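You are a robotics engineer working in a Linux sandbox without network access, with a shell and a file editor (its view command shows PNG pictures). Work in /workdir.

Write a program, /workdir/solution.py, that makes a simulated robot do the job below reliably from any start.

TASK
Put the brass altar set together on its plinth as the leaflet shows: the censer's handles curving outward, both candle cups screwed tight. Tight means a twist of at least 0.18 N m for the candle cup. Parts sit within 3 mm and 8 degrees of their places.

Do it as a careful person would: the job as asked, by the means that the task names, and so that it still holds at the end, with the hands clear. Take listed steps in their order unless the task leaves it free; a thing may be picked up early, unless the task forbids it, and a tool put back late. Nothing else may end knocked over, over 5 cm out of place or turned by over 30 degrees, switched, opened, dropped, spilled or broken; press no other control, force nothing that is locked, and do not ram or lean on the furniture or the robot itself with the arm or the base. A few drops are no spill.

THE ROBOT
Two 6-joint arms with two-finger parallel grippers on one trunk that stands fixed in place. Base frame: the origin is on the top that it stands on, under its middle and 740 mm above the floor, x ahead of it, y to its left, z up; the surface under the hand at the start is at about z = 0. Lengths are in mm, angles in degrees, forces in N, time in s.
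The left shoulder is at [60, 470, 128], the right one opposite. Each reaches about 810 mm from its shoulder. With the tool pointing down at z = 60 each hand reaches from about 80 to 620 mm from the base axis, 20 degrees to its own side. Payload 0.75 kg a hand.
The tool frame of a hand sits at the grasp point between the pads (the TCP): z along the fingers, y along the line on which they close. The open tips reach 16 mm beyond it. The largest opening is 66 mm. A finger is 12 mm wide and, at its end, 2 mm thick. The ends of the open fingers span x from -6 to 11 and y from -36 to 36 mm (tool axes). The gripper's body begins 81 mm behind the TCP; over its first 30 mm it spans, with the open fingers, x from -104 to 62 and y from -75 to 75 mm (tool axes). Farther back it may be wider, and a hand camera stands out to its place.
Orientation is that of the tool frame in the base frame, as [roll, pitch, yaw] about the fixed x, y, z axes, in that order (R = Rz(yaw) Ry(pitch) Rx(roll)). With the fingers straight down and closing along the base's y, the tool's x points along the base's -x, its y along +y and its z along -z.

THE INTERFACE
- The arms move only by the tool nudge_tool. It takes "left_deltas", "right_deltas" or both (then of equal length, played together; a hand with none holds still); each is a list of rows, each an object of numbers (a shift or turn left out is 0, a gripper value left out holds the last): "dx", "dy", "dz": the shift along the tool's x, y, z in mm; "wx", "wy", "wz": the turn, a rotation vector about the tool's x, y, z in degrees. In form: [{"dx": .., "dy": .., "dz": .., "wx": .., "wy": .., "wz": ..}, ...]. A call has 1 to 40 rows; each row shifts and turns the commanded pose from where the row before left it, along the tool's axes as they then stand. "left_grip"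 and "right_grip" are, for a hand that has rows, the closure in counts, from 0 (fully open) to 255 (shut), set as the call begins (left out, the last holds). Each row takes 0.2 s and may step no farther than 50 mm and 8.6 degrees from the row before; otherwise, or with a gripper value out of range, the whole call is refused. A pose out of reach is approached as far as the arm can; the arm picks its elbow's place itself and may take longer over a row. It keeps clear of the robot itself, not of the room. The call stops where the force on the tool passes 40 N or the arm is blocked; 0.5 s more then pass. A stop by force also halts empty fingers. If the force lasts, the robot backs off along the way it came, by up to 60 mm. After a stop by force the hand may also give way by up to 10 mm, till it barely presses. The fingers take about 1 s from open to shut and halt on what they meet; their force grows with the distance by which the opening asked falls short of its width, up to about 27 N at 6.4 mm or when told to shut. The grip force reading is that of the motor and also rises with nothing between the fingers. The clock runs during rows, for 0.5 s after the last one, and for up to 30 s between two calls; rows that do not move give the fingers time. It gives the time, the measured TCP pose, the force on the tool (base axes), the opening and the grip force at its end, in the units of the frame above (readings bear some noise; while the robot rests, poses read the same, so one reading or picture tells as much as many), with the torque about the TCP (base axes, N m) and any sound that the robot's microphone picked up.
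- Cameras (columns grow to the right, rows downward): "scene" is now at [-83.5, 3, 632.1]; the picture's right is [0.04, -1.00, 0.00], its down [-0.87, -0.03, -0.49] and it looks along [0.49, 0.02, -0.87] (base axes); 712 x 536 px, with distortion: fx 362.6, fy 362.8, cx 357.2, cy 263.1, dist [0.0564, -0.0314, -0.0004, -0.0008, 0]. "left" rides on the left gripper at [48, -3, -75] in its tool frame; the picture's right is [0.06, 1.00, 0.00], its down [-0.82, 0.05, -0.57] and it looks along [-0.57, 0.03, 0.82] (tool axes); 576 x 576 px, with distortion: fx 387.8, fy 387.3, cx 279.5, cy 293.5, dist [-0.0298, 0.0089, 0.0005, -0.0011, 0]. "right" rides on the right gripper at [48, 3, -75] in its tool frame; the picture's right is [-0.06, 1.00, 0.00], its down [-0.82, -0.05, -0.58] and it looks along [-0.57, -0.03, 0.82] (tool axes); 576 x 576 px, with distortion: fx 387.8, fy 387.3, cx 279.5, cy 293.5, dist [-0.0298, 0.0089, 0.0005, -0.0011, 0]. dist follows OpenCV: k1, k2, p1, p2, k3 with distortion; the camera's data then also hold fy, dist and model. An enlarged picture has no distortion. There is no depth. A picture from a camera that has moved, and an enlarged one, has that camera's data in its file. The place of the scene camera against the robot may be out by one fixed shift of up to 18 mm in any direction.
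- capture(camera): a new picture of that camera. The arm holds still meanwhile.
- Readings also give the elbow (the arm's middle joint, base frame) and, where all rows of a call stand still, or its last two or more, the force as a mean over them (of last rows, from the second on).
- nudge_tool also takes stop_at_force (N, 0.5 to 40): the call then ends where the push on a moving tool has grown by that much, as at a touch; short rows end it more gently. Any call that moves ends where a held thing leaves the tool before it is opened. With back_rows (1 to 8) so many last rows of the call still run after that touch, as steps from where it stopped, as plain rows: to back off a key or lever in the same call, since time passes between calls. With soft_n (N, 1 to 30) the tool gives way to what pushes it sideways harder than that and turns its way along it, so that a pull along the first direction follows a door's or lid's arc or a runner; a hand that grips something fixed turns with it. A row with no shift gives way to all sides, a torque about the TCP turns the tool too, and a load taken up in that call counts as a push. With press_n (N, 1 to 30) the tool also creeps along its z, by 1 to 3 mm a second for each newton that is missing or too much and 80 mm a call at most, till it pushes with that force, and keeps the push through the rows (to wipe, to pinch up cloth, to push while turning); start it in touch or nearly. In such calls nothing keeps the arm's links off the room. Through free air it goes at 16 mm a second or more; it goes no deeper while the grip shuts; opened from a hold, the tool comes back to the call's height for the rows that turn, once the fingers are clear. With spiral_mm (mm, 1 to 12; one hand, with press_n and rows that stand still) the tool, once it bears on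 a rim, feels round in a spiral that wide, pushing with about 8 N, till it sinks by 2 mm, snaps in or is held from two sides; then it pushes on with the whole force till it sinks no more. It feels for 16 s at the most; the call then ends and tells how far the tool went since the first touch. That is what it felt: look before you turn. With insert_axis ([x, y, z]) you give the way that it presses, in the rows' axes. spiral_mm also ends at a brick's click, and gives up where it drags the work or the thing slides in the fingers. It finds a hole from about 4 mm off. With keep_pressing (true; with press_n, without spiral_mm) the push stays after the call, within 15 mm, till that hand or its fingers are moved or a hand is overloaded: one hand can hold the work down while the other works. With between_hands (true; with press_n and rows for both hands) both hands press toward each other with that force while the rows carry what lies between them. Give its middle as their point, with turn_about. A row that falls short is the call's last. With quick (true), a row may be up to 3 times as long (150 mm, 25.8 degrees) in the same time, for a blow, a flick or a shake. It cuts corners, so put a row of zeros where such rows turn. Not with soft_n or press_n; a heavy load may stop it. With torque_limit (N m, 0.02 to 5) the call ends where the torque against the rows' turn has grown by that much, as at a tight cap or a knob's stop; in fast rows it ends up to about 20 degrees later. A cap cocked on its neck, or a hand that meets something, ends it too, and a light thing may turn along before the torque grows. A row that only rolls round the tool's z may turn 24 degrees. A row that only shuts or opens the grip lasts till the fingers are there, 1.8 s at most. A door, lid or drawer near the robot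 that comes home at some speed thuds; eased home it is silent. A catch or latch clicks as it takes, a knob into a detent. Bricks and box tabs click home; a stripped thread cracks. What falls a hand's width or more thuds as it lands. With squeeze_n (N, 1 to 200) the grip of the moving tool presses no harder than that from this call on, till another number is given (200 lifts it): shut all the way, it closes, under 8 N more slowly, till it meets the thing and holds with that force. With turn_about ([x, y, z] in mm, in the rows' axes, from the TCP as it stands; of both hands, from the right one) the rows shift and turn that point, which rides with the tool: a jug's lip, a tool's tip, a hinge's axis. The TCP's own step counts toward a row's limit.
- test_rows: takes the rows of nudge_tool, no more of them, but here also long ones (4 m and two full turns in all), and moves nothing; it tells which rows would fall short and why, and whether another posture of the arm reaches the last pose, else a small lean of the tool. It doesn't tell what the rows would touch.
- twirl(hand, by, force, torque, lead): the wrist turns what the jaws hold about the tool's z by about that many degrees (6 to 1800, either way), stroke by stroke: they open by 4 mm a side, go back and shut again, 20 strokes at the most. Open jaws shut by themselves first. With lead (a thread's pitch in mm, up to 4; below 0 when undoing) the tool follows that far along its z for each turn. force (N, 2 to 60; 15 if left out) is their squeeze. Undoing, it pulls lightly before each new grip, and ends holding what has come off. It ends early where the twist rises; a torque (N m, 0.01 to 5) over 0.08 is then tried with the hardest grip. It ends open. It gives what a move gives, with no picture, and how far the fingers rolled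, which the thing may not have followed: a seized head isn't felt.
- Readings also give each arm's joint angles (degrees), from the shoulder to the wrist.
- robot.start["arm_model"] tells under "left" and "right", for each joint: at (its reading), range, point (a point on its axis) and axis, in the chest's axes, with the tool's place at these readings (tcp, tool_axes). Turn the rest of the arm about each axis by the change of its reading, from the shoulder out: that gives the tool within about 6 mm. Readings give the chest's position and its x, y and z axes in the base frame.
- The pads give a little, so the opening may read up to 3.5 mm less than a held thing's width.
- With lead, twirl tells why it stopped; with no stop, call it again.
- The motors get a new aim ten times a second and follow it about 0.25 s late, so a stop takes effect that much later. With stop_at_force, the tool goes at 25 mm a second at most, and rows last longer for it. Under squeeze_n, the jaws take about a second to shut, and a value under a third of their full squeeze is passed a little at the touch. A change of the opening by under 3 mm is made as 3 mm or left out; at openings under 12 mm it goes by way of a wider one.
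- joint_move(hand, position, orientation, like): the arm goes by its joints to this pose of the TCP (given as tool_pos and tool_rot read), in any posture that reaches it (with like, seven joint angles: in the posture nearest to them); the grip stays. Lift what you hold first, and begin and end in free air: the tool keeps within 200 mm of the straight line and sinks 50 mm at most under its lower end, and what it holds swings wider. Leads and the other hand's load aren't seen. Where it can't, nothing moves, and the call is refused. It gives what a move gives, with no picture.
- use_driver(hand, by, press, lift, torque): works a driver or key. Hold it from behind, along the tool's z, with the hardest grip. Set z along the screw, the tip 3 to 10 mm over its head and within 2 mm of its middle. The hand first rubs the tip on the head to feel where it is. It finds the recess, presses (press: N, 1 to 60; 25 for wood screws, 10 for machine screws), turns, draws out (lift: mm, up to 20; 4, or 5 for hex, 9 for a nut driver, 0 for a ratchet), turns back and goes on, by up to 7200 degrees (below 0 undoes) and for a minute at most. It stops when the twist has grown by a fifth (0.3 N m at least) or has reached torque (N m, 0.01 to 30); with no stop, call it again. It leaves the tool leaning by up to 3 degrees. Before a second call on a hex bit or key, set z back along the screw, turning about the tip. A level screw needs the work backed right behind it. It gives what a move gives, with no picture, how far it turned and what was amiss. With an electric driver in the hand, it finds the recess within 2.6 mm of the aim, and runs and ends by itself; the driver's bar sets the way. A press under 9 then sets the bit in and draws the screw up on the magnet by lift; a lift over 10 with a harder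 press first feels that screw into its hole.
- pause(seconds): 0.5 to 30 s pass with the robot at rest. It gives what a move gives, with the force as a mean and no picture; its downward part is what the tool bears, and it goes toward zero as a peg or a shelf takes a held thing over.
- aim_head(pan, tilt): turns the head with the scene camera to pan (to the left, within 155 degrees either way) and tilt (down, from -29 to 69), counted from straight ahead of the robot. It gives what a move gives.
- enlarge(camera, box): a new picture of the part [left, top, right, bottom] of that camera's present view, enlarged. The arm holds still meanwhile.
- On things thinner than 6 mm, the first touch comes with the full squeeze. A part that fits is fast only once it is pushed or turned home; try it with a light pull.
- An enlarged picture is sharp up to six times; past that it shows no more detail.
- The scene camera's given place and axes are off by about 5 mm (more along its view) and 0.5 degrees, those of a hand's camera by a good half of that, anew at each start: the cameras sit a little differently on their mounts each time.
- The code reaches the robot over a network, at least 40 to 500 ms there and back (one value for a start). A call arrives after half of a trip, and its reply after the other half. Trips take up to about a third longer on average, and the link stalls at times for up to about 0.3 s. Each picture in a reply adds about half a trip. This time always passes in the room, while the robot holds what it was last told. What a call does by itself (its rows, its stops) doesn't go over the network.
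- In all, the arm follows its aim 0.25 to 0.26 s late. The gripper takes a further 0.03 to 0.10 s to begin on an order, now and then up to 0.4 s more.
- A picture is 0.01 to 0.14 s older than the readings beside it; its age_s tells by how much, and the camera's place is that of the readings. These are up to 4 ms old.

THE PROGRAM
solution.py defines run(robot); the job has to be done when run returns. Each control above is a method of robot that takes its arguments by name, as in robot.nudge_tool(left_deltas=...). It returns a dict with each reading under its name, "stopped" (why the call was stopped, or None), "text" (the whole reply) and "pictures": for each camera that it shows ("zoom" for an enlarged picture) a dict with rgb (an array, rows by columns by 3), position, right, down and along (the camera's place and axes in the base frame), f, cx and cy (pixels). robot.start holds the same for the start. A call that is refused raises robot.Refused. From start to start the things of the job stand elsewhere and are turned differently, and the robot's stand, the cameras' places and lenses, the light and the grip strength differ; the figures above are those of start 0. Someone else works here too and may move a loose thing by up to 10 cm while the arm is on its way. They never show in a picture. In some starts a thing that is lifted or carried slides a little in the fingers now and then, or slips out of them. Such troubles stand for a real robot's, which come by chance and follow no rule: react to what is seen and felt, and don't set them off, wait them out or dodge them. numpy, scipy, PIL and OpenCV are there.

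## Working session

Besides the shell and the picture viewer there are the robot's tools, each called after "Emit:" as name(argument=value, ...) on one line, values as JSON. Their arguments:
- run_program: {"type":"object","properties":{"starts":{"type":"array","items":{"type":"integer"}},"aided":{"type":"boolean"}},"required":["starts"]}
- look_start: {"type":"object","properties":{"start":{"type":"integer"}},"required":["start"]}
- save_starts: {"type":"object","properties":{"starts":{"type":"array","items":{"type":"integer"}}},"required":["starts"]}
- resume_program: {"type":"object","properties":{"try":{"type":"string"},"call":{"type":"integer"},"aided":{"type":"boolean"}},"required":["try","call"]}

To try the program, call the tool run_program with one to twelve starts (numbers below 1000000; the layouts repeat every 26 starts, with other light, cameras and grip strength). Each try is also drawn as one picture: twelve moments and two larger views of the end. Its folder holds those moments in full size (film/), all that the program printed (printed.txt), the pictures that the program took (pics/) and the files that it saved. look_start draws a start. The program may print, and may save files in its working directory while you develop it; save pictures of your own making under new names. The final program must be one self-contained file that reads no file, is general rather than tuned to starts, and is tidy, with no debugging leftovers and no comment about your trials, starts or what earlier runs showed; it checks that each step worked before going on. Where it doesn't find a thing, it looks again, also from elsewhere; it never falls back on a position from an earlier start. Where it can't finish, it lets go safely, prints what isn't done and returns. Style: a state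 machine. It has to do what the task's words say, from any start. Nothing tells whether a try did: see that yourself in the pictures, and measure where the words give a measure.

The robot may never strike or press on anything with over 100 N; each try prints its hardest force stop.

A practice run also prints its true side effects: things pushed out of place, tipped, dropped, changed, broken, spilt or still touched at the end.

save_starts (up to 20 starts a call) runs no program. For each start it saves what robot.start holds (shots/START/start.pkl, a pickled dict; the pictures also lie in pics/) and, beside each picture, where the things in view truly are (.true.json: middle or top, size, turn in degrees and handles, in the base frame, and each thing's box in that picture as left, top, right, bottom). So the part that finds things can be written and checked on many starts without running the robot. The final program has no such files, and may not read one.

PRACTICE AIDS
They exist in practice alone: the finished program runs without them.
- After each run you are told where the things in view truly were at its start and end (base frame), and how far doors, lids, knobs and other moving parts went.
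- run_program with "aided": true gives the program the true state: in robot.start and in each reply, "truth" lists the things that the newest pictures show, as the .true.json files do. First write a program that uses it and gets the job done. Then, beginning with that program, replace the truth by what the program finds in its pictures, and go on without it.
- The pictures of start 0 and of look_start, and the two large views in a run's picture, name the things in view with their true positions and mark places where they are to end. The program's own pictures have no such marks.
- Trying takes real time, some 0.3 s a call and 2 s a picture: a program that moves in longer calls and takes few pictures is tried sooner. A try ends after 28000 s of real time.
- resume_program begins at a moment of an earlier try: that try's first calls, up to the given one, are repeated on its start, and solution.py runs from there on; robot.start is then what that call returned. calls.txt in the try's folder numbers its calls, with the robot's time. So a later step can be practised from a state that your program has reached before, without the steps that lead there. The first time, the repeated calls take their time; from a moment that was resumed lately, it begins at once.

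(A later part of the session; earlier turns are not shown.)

View /tmp/x.png

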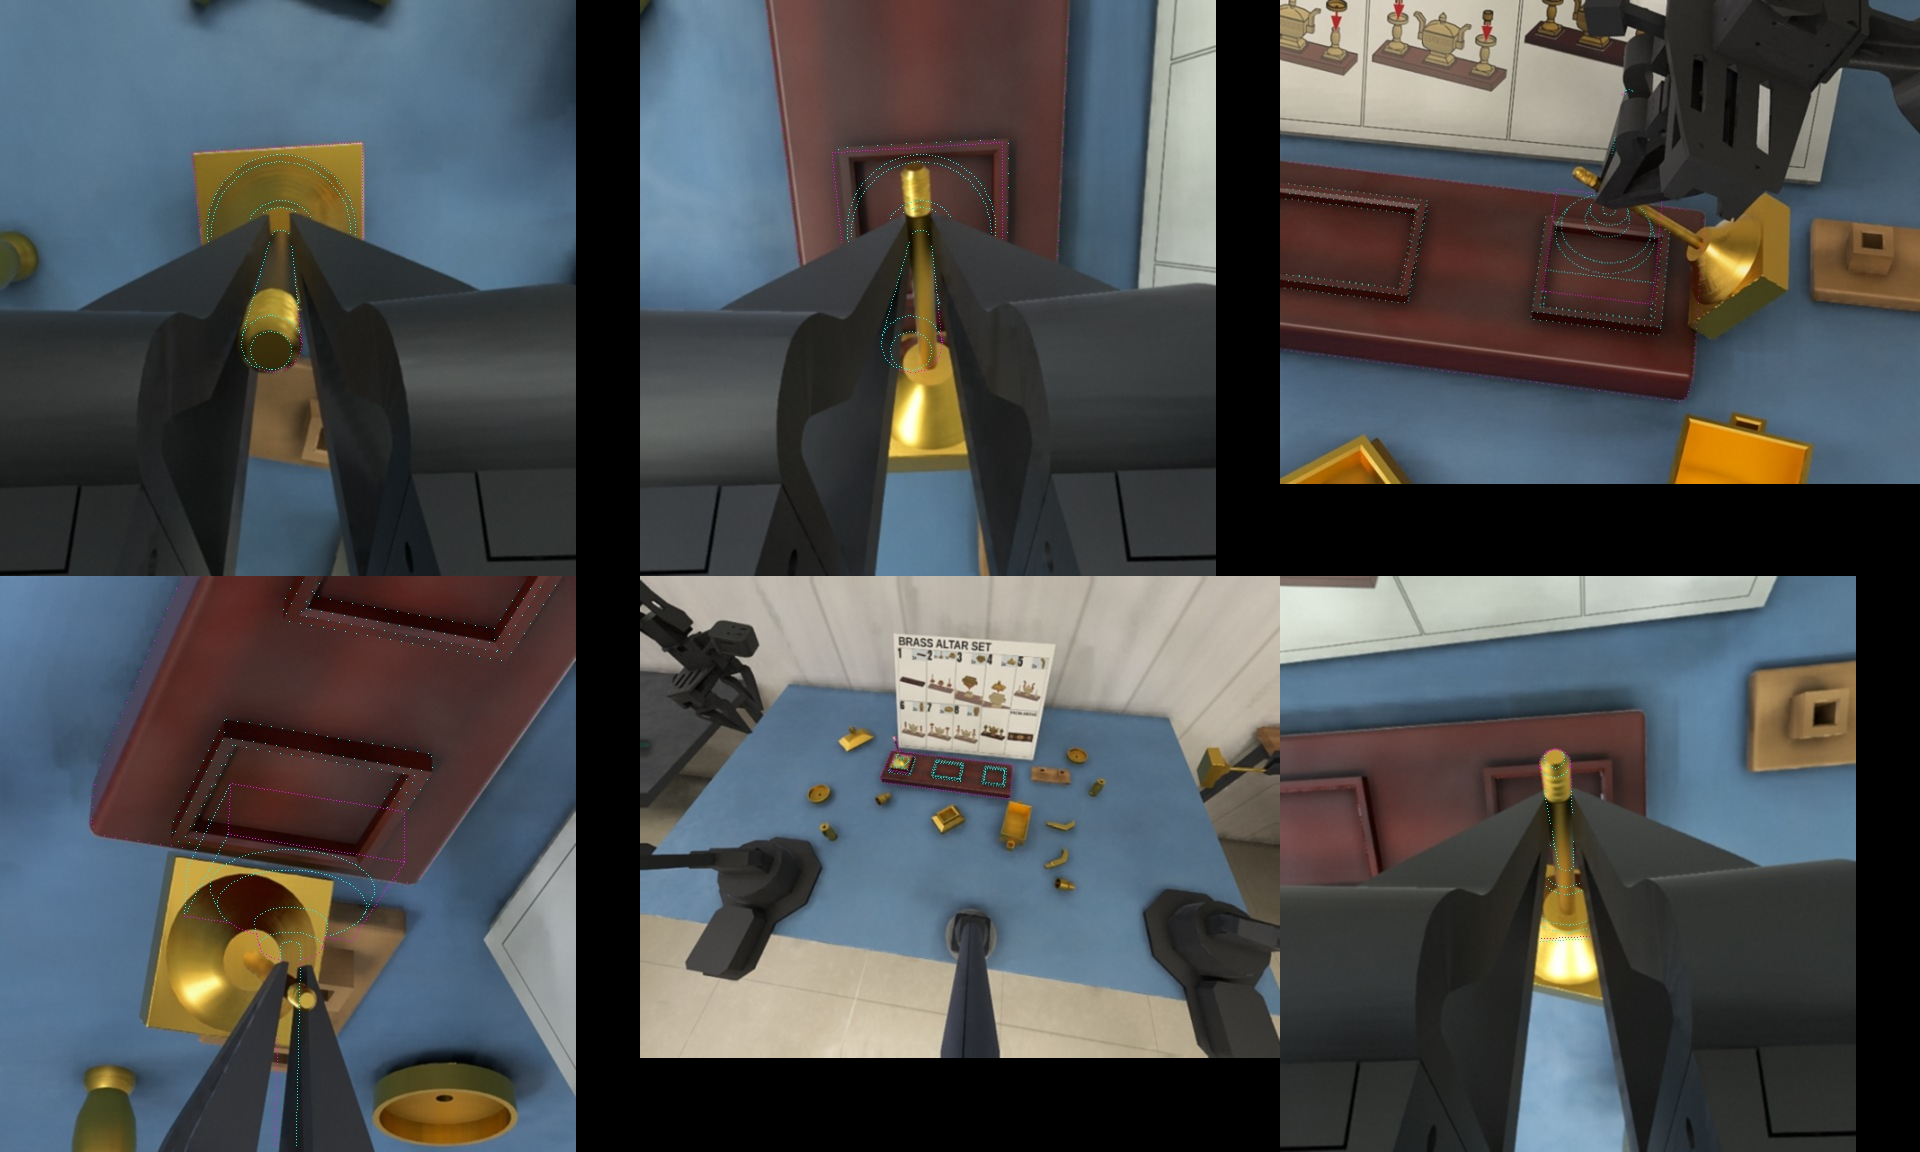

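```bash
cd /workdir; ls; wc -l src/*.py; cat src/g_machine.py
```

```text
build.py
dev
old
pics
runs
shots
solution.py
src
start0
   213 src/a_geometry.py
   202 src/b_shapes.py
   506 src/c_vision.py
   264 src/d_arm.py
   350 src/e_world.py
   353 src/f_planner.py
   520 src/g_machine.py
  2408 total
from f_planner import *


# ---------------------------------------------------------------- the job

# The pads square a part up, but it can slide and swing between them.
HELD_SIGMA = np.array([2.5, 0.3, 2.5, 0.4, 4.0, 1.0])
SLIDES = np.array([1, 0, 1, 0, 1, 0])
# The twist, in N m, by which a tight cup resists more than one that still runs on its thread.
TIGHT = 0.185
PATIENCE = 30
HEAD_AHEAD = (8, 58)
HEAD_TURNS = [(45, 58), (-40, 58), (0, 69), (0, 42)]
TABLE_PATCHES = [(430, 200), (430, -120), (200, 180), (200, -150), (520, 20), (380, 430), (380, -400)]


class Assembly:
    """The state machine: each state is a method that returns the next one."""

    def __init__(self, robot):
        self.robot, self.world = robot, World(robot)
        self.arm = self.part = self.place = self.stroke = None
        self.moves, self.shunned, self.twists, self.tight = [], [], [], set()
        self.stops = [(arm, *stop) for arm in self.world.arms for stop in ((430, 5, 0), (370, 10, 50), (330, 0, -50))]
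        self.progress = self.tries = self.searches = self.attempts = self.fumbles = self.hard_strokes = 0
        self.just_surveyed = False

    def run(self):
        state = self.begin
        while state:
            state = self.step(state)

    def step(self, state):
        """Runs a state; whatever goes wrong in it leads to recovery, while patience lasts."""
        try:
            return state()
        except Exception as trouble:
            print(f"Trouble in '{state.__name__}': {trouble}")
            self.tries += 1
            overdue = self.tries - PATIENCE
            return self.recover if overdue < 12 else self.give_up if overdue < 15 else self.report

    # ------------------------------------------------------------ moving

    def other(self, arm):
        return self.world.arms[arm is self.world.arms[0]]

    def travel(self, arm, goal):
        """Takes the hand to a pose, straight or by way of its home, with a wide berth if there is one."""
        room = Room(self.world, arm)
        for margin, stops in itertools.product((22, 7), ([arm.pose, goal], [arm.pose, home_of(arm), goal])):
            ways = [room.way(start, end, margin) for start, end in zip(stops, stops[1:])]
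            if None not in ways:
                pace = 30 if self.tries < 5 else 15
                legs = [arm.sweep(leg, pace) for corners in ways for leg in zip(corners, corners[1:])]
                arm.follow(np.vstack(legs), still=2)
                return arm.anchor()
        raise Trouble(f"no clear way for the {arm.side} arm")

    def park(self, *arms):
        """Takes hands home, and opens the empty ones so that their cameras see between the fingers."""
        for arm in sorted(arms, key=lambda arm: arm.load is not None):
            if gap(arm.pose, home_of(arm))[0] > 60:
                self.travel(arm, home_of(arm))
            if not arm.load and arm.opening < FULL_OPENING - 8:
                arm.grip(FULL_OPENING)

    def point_camera(self, arm, target, distance, lean=0, roll=0):
        """Takes the hand to where its camera sees a point a little above the fingers."""
        goals = []
        for more in (0, 10, 20, 35):
            T = spin("z", heading(target - arm.shoulder[:3, 3])) @ spin("y", 180 - lean - more) @ spin("z", roll)
            goals.append(pose(p=target - apply(T @ arm.camera.T, distance * unit((0, -0.15, 1)))) @ T)
        self.park(self.other(arm))
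        self.travel(arm, min(goals, key=lambda T: strain(arm.solve(T))))

    def survey_by_hand(self, target, distance):
        arm = self.world.arms[int(target[1] < 0)]
        self.point_camera(arm, target, distance, roll=(0, 50, -50)[self.tries % 3])
        self.world.survey(arm.camera.view())

    def lower(self, tool_at, depth=0, leeway=5.0):
        """Lowers the held part until it sticks or is pushed aside; tool_at gives the tool's pose for its height."""
        arm, stalls = self.arm, 0
        height = (arm.pose - tool_at(0))[2, 3]
        while stalls < 2 and height > 0.8:
            step = 10 if 12 < height < depth - 8 and not stalls else 4
            arm.glide(tool_at(max(height - step, -0.5 - stalls)), 2.5, free=False)
            last, height = height, (arm.pose - tool_at(0))[2, 3]
            aside = np.hypot(*((arm.pose - tool_at(height)) @ arm.load.T)[:2, 3])
            stalls = stalls + 1 if last - height < 0.5 or aside > leeway else 0

    # ------------------------------------------------------------ holding

    def shut_on(self, arm, width):
        arm.grip(0)
        if not (arm.pinching and -4.5 < arm.opening - width < 2):
            raise Trouble(f"the fingers have not closed on the {self.part.kind.name}")

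    def hold(self, arm, part_pose, tool_pose):
        """From now on the part moves with the hand, which was to take it at the given tool pose."""
        self.arm, arm.load, self.fumbles, self.attempts = arm, self.part, 0, 0
        pinch, planned = arm.pose @ pose(p=PINCH), tool_pose @ pose(p=PINCH)
        miss = from_twist(to_twist(inverse(pinch) @ planned) * SLIDES)
        self.world.attach(self.part, arm.tool, pinch @ miss @ inverse(planned) @ part_pose, HELD_SIGMA, pinch)

    def lift(self):
        """Frees the held part from the seat that it is in, or from whatever it lies among."""
        arm, engaged = self.arm, self.world.engaged(self.part)
        goal = shift(z=max(25, engaged + 10)) @ arm.pose if engaged else Room(self.world, arm).way_out(arm.pose)
        arm.glide(goal, 6, free=not engaged)

    def allow_slide(self, scale):
        self.world.belief.loosen(self.part, HELD_SIGMA * np.maximum(SLIDES, 0.5) * scale, self.arm.pose @ pose(p=PINCH))

    def find_in_hand(self):
        """Finds the held part in the hand's picture, also where it has slid or swung between the pads."""
        part, held, view = self.part, self.part.T, self.arm.camera.view()
        for scale, angle in [(1, 0)] + [(2.5, angle) for angle in (0, 20, -20, 45, -45, 70, -70)] * self.arm.pinching:
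            part.T = pose(p=PINCH) @ spin("y", angle) @ pose(p=-PINCH) @ held
            self.world.belief.reset(part, HELD_SIGMA * scale, self.arm.pose @ pose(p=PINCH))
            if part in self.world.look([view], [part]):
                return
        part.T = held
        raise Trouble(f"the {part.kind.name} is not seen in the hand")

    def tool_for(self, wanted):
        """The tool pose that gives the held part a pose."""
        return nearest_copy(self.part.kind, wanted, self.part.world) @ inverse(self.part.T)

    def tool_over(self, height):
        """The tool pose that holds the part at a height over its seat, a little aside if the middle keeps failing."""
        aside = 0.75 * np.sqrt(max(self.attempts - 1, 0)) * np.exp(2.4j * self.attempts)
        return self.tool_for(self.world.seat(self.place) @ shift(aside.real, aside.imag, height))

    def tool_on_cup(self, turn, press=0.0):
        return pose(p=apply(self.part.world, CUP.pinches[0].point) - UP * press) @ spin("z", turn) @ self.stroke.grasp

    def swing_round(self, start, end):
        """Turns the open hand about the cup."""
        turns = np.linspace(start, end, 2 + int(abs(end - start) / 7))
        self.arm.follow(self.arm.solve(np.array([self.tool_on_cup(turn) for turn in turns])))

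    def turn_cup(self):
        """Turns the gripped cup step by step while feeling the twist: how far it got, and whether the cup resisted.

        The hand leans lightly on the cup, which keeps the foot in its frame. The stroke also ends where the twist
        is very high or has been high for long, before the pads can slide off."""
        arm, stroke = self.arm, self.stroke
        turn, gripped, felt = stroke.first, arm.opening, []
        press = (self.tool_on_cup(turn) - arm.pose)[2, 3] + 2
        while turn > stroke.last and arm.opening > gripped - 1:
            turn -= 3 if len(felt) < 3 or np.mean(felt[-3:]) > TIGHT / 4 else 9
            arm.follow(arm.solve(self.tool_on_cup(turn, press)[None]))
            self.twists.append(arm.twist)
            felt.append(arm.twist - np.clip(np.median(self.twists), 0.03, 0.09))
            means = np.convolve([0, 0] + felt, np.ones(3) / 3)[2:-2]
            if felt[-1] > 1.4 * TIGHT or means[-1] >= TIGHT or len(felt) > 8 and means[-8:].min() > 0.6 * TIGHT:
                return turn, True
        return turn, False

    def look_at_seat(self, with_bearer=False):
        """Looks from three sides at the part near its place, and tells how far it is from its seat."""
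        world, part = self.world, self.part
        point = part.world[:3, 3] + UP * min(part.mesh.middle[2], 20) / 2
        radius = max(part.mesh.radius + 15, 60)
        cameras = (world.eye, self.other(self.arm).camera)
        seen = world.look_at_set([self.arm.camera.view()] + [camera.closeup(point, radius) for camera in cameras], [part])
        if part not in seen:
            raise Trouble(f"the {part.kind.name} is not where it should be")
        bearer = world.bearer(self.place)
        if with_bearer and not any(bearer in thing.chain() for thing in seen):
            if bearer.parent and self.tries > 6:
                world.forget(bearer)
            raise Trouble(f"the seat of the {self.place} is not where it should be")
        return world.offset(self.place, part)

    def undone(self):
        """The places that are empty, and those whose cups are not tight."""
        seated = self.world.seated
        return [name for name, place in PLACES.items()
                if name not in seated or place.kind is CUP and seated[name] not in self.tight]

    # ------------------------------------------------------------ states: getting to know the table

    def begin(self):
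        for arm in self.world.arms:
            arm.follow(arm.sweep([arm.joints, *arm.line(arm.pose, home_of(arm), 100)], 30), still=2)
            self.world.locate_camera(arm)
        return self.survey

    def survey(self):
        """Brings what is known of the table up to date, with both arms out of the way."""
        world = self.world
        self.park(*world.arms)
        self.robot.aim_head(pan=HEAD_AHEAD[0], tilt=HEAD_AHEAD[1])
        view = world.overview()
        if world.plinth:
            world.follow_plinth(view)
        world.drop_vanished(view)
        world.survey(view)
        self.just_surveyed = True
        return self.calibrate if self.stops and world.plinth else self.choose

    def calibrate(self):
        """Looks at the table from several postures, which shows the errors of the arms and the cameras."""
        world = self.world
        arm, *stop = self.stops.pop(0)
        self.point_camera(arm, world.plinth.middle + (0, np.sign(arm.shoulder[1, 3]) * 60, 0), *stop)
        world.look([arm.camera.view()], [world.plinth] + world.all_of(BLOCK) + world.loose())
        if self.stops:
            return self.calibrate
        for leaflet in world.all_of(LEAFLET):
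            world.forget(leaflet)
        return self.survey

    def search(self):
        """Looks for what is missing from one more place: first with the head, then with the hands."""
        world = self.world
        for part in [part for part in world.loose() if part.quality < 0.8 and not self.searches]:
            world.forget(part)
        turn = self.searches % (len(HEAD_TURNS) + len(TABLE_PATCHES))
        self.searches += 1
        if turn < len(HEAD_TURNS):
            self.park(*world.arms)
            self.robot.aim_head(pan=HEAD_TURNS[turn][0], tilt=HEAD_TURNS[turn][1])
        else:
            self.survey_by_hand(np.r_[TABLE_PATCHES[turn - len(HEAD_TURNS)], 0], 400)
        world.survey(world.overview())
        return self.survey

    def examine(self):
        """Takes a fresh look, from near by, at a part for which there seems to be no way."""
        parts = self.world.loose(PLACES[self.undone()[0]].kind)
        part = parts[self.tries // 2 % len(parts)]
        self.world.forget(part)
        self.survey_by_hand(part.middle, 260)
        return self.survey

    def choose(self):
        """Plans the next step of the leaflet."""
        world, undone = self.world, self.undone()
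        if len(PLACES) - len(undone) > self.progress:
            self.progress, self.tries, self.searches, self.shunned = len(PLACES) - len(undone), 0, 0, []
        self.tries += 1
        if any(arm.load for arm in world.arms):
            return self.decide
        if not undone:
            return self.inspect
        if self.tries > PATIENCE:
            return self.give_up
        kind = PLACES[undone[0]].kind
        self.place = next((name for name in undone if name in world.seated), None)
        if self.place and kind is CUP:
            return self.reach_for_cup
        if not world.plinth or not world.loose(kind):
            return self.search
        self.moves = rescue(world) if not self.progress and self.tries < PATIENCE / 2 else []
        if self.moves:
            return self.reach
        in_the_way = [part for part in world.loose(kind) if overlap(part, world.plinth)]
        for parts in filter(None, (in_the_way, world.loose(kind))):
            self.moves = Route(world, parts, world.open_places(kind), self.shunned).moves
            if self.moves:
                return self.reach
        return self.search if self.tries % 2 and len(world.all_of(kind)) < kind.count else self.examine

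    # ------------------------------------------------------------ states: taking a part

    def reach(self):
        """Brings the open hand before the part, and makes sure that all is still as planned."""
        world, move = self.world, self.moves[0]
        self.arm, self.part = arm, part = move.arm, move.subject
        to_part, doubt = inverse(part.world), world.belief.doubt(part, arm.camera)
        self.park(self.other(arm))
        self.travel(arm, arm.backed(move.tool_pose, standoff(part.mesh, to_part @ move.tool_pose) + 40 * (doubt > 4)))
        arm.grip(move.opening)
        just_surveyed, self.just_surveyed = self.just_surveyed, False
        if not just_surveyed and world.drop_vanished(world.overview()):
            return self.survey
        views = [arm.camera.view(), world.eye.closeup(part.middle, part.mesh.radius + 30)]
        fussy = self.tries < PATIENCE / 2
        if world.look_closely(views, part) < (0.35 if fussy else 0.05):
            world.forget(part)
            world.survey(arm.camera.view())
            return self.survey
        correction = part.world @ to_part
        self.moves[0] = move._replace(part_pose=correction @ move.part_pose, tool_pose=correction @ move.tool_pose)
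        distance, angle = gap(self.moves[0].tool_pose, move.tool_pose)
        as_planned = distance < 4 and angle < 6 and doubt <= 4 if fussy else angle < 20
        return self.grasp if as_planned else self.choose

    def grasp(self):
        arm, part, move = self.arm, self.part, self.moves[0]
        arm.glide(arm.backed(move.tool_pose, standoff(part.mesh, inverse(part.world) @ move.tool_pose) - FINGERTIP), 6)
        if arm.creep(move.tool_pose):
            arm.settle(move.tool_pose, tolerance=0.8, tries=3)
        if gap(arm.pose, move.tool_pose)[0] > 8:
            raise Trouble(f"the hand does not get to the {part.kind.name}")
        self.shut_on(arm, move.width)
        self.hold(arm, move.part_pose, move.tool_pose)
        self.lift()
        self.find_in_hand()
        return self.decide

    def decide(self):
        """Plans on from the way in which the part is really held; a hold that keeps giving trouble is given up."""
        world, part = self.world, self.part
        due = self.tries < PATIENCE and self.fumbles < 2 and part.kind is PLACES[self.undone()[0]].kind
        places = world.open_places(part.kind) if due else []
        self.moves = Route(world, [part], places, self.shunned).moves or [way_to_let_go(world, self.arm)]
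        if self.moves[0] is None:
            self.moves = []
            raise Trouble(f"there is no way to go on with the {part.kind.name}")
        return {SEAT: self.carry, SET_DOWN: self.set_down, OFFER: self.hand_over}[self.moves[0].action]

    def set_down(self):
        world, arm, part, move = self.world, self.arm, self.part, self.moves[0]
        self.park(self.other(arm))
        self.travel(arm, shift(z=25) @ move.tool_pose)
        with suppress(Trouble):
            self.find_in_hand()
        rest = nearest_copy(part.kind, move.part_pose, part.world)
        goal = self.tool_for(rest)
        fingers, hand = height_of_hand(goal, move.opening)
        self.lower(lambda height: shift(z=height + max(0, 1 - fingers, 6 - hand)) @ goal)
        arm.grip(move.opening)
        arm.load = None
        world.attach(part, None, rest, np.add(ON_THE_TABLE, UNWATCHED_SIGMA), pose(p=part.middle))
        arm.glide(arm.backed(arm.pose, standoff(part.mesh, inverse(rest) @ arm.pose)), 6)
        if part in world.look([arm.camera.view()], [part]):
            return self.choose
        world.forget(part)
        return self.survey

    def hand_over(self):
        world, part, (offer, receive) = self.world, self.part, self.moves[:2]
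        giver, taker = offer.arm, receive.arm
        grasp = inverse(offer.tool_pose @ part.T) @ receive.tool_pose
        self.park(taker)
        self.travel(giver, offer.tool_pose)
        self.find_in_hand()
        taker.grip(receive.opening)
        self.travel(taker, taker.backed(part.world @ grasp, 50))
        for back in (28, 0):
            self.allow_slide(0.2)
            if part not in world.look([taker.camera.view(), giver.camera.view()], [part]):
                raise Trouble(f"the {part.kind.name} is not where it is offered")
            taker.glide(part.world @ grasp @ shift(z=-back), 5)
        taker.settle(part.world @ grasp, tolerance=0.7, tries=4)
        self.shut_on(taker, receive.width)
        giver.load = None
        self.hold(taker, part.world, part.world @ grasp)
        giver.grip(offer.opening)
        giver.glide(giver.backed(giver.pose, 50), 6)
        self.park(giver)
        self.find_in_hand()
        return self.decide

    # ------------------------------------------------------------ states: seating a part

    def carry(self):
        move = self.moves[0]
        self.place = move.subject
        self.park(self.other(self.arm))
        self.travel(self.arm, shift(z=PLACES[self.place].depth + HOVER) @ move.tool_pose)
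        self.allow_slide(1)
        return self.align

    def align(self):
        """Brings the part just over its seat, until one more look no longer changes what is known."""
        depth = PLACES[self.place].depth
        for _ in range(5):
            self.allow_slide(0.2)
            before = self.world.offset(self.place, self.part)
            after = self.look_at_seat(with_bearer=True)
            distance, angle = gap(self.tool_over(0), self.moves[0].tool_pose)
            if distance > 12 or angle > 12:
                return self.choose
            near = after[2] < depth + 9 and np.abs(after - before).max() < 1.5
            self.arm.settle(self.tool_over(depth + (3.5 if near else 6)), self.part.T[:3, 3], 0.4 if near else 1.0)
            if near:
                return self.insert
        raise Trouble(f"the {self.part.kind.name} does not keep still")

    def insert(self):
        depth = PLACES[self.place].depth
        self.lower(self.tool_over, depth, leeway=2.2)
        self.allow_slide(0.4)
        height = self.look_at_seat()[2]
        self.attempts += 1
        if height < min(depth - 3.5, 2.5) or height < depth - 4 and self.attempts > 2:
            return self.release
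        if self.attempts > 12:
            self.attempts = 0
            raise Trouble(f"the {self.part.kind.name} does not go in")
        if height < depth - 4:
            self.arm.glide(self.tool_over(height + 1.5), free=False)
            return self.insert
        self.arm.glide(shift(z=max(depth + 5 - height, 3)) @ self.arm.pose, free=False)
        return self.align

    def release(self):
        """Lets go, draws back and checks that the part has stayed in its seat."""
        world, arm, part, name = self.world, self.arm, self.part, self.place
        arm.grip(self.moves[0].opening)
        arm.load, self.moves = None, []
        world.take_in(name, part)
        arm.glide(arm.backed(arm.pose, standoff(part.mesh, inverse(part.world) @ arm.pose)), 6)
        with suppress(Trouble):
            self.look_at_seat()
            if world.sits(name, part):
                return self.choose
        world.forget(part)
        return self.survey

    # ------------------------------------------------------------ states: screwing a cup tight

    def reach_for_cup(self):
        self.part, self.moves, self.twists = self.world.seated[self.place], [], []
        self.attempts = self.hard_strokes = 0
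        self.stroke = best_stroke(self.world, self.part)
        if self.stroke is None:
            raise Trouble("neither hand can turn the cup")
        self.arm = arm = self.stroke.arm
        self.park(self.other(arm))
        self.travel(arm, arm.backed(self.tool_on_cup(self.stroke.middle), 45))
        arm.grip(opening_for(CUP.pinches[0].width))
        self.look_at_seat()
        arm.glide(self.tool_on_cup(self.stroke.middle), 5)
        self.swing_round(self.stroke.middle, self.stroke.first)
        return self.screw

    def screw(self):
        """One stroke. The cup has to resist twice running, each time in a fresh grip."""
        arm, stroke, width = self.arm, self.stroke, CUP.pinches[0].width
        arm.anchor()
        self.world.belief.loosen(self.part, RELEASED_SIGMA * 0.3)
        self.look_at_seat()
        arm.settle(self.tool_on_cup(stroke.first), tolerance=0.7, tries=3)
        self.shut_on(arm, width)
        turn, resisted = self.turn_cup()
        arm.grip(opening_for(width))
        self.hard_strokes = self.hard_strokes + 1 if resisted else self.hard_strokes * (stroke.first - turn < 25)
        self.attempts += 1
        done = self.hard_strokes == 2
        self.swing_round(turn, stroke.middle if done else stroke.first)
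        if not done and (len(self.twists) > 600 or self.attempts > 70):
            raise Trouble("the cup does not get tight")
        return self.leave_cup if done else self.screw

    def leave_cup(self):
        """A cup that resists and has sunk by the length of its thread is tight."""
        self.arm.glide(self.arm.backed(self.arm.pose, 45), 6)
        self.world.belief.loosen(self.part, RELEASED_SIGMA * 0.5)
        if self.look_at_seat()[2] > -THREAD * 0.65:
            raise Trouble("the cup resists before it is down")
        self.tight.add(self.part)
        return self.choose

    # ------------------------------------------------------------ states: trouble and the end

    def recover(self):
        """Frees the hands from whatever they were at, and finds out what they still hold."""
        world = self.world
        self.shunned += self.moves[:1]
        self.moves, self.fumbles = [], self.fumbles + 1
        for arm in world.arms:
            if arm is self.arm:
                world.belief.loosen(arm.linkage, np.multiply(LINKAGE_SIGMA, 0.07))
            if arm.load and not arm.pinching:
                world.forget(arm.load)
                arm.load = None
            if arm.pinching and not arm.load:
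                arm.grip(opening_for(arm.opening))
            if not arm.load and Room(world, arm).in_transit(arm.pose) < 15:
                with suppress(Trouble):
                    arm.glide(arm.backed(arm.pose, 50), 6)
        if self.arm and self.arm.load:
            for action in (self.lift, self.find_in_hand):
                with suppress(Trouble):
                    action()
        elif self.part in world.loose():
            world.forget(self.part)
        return self.survey

    def inspect(self):
        """Checks the whole set once more with the hands clear of it; what has left its seat is done again."""
        world = self.world
        self.park(*world.arms)
        cameras = (world.eye, *(arm.camera for arm in world.arms))
        views = [camera.closeup(world.plinth.middle + UP * 70, 200) for camera in cameras]
        topmost = {name: part for name, part in world.seated.items() if part.kind in (LID, HANDLE, CUP)}
        seen = world.look_at_set(views, topmost.values())
        for part in [part for name, part in topmost.items() if part in seen and not world.sits(name, part)]:
            world.forget(part)
        world.drop_vanished(views[0])
        return self.survey if self.undone() and self.tries < PATIENCE else self.report

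    def give_up(self):
        """Takes the hands home. A part that is still held is first lowered on the spot until it rests on something."""
        arm = self.arm
        if arm and arm.load:
            drop = min(apply(arm.load.world, arm.load.mesh.vertices)[:, 2].min(), *height_of_hand(arm.pose, FULL_OPENING))
            goal = shift(z=-drop) @ arm.pose
            self.lower(lambda height: shift(z=height) @ goal)
            arm.grip(opening_for(arm.opening))
            self.world.attach(arm.load, None, arm.load.world, RELEASED_SIGMA)
            arm.load = None
            arm.glide(arm.backed(arm.pose, 50), 6)
        self.park(*self.world.arms)
        return self.report

    def report(self):
        print("Not done: " + ", ".join(self.undone()) if self.undone() else "The altar set is together.")
        return None


def run(robot):
    Assembly(robot).run()
```

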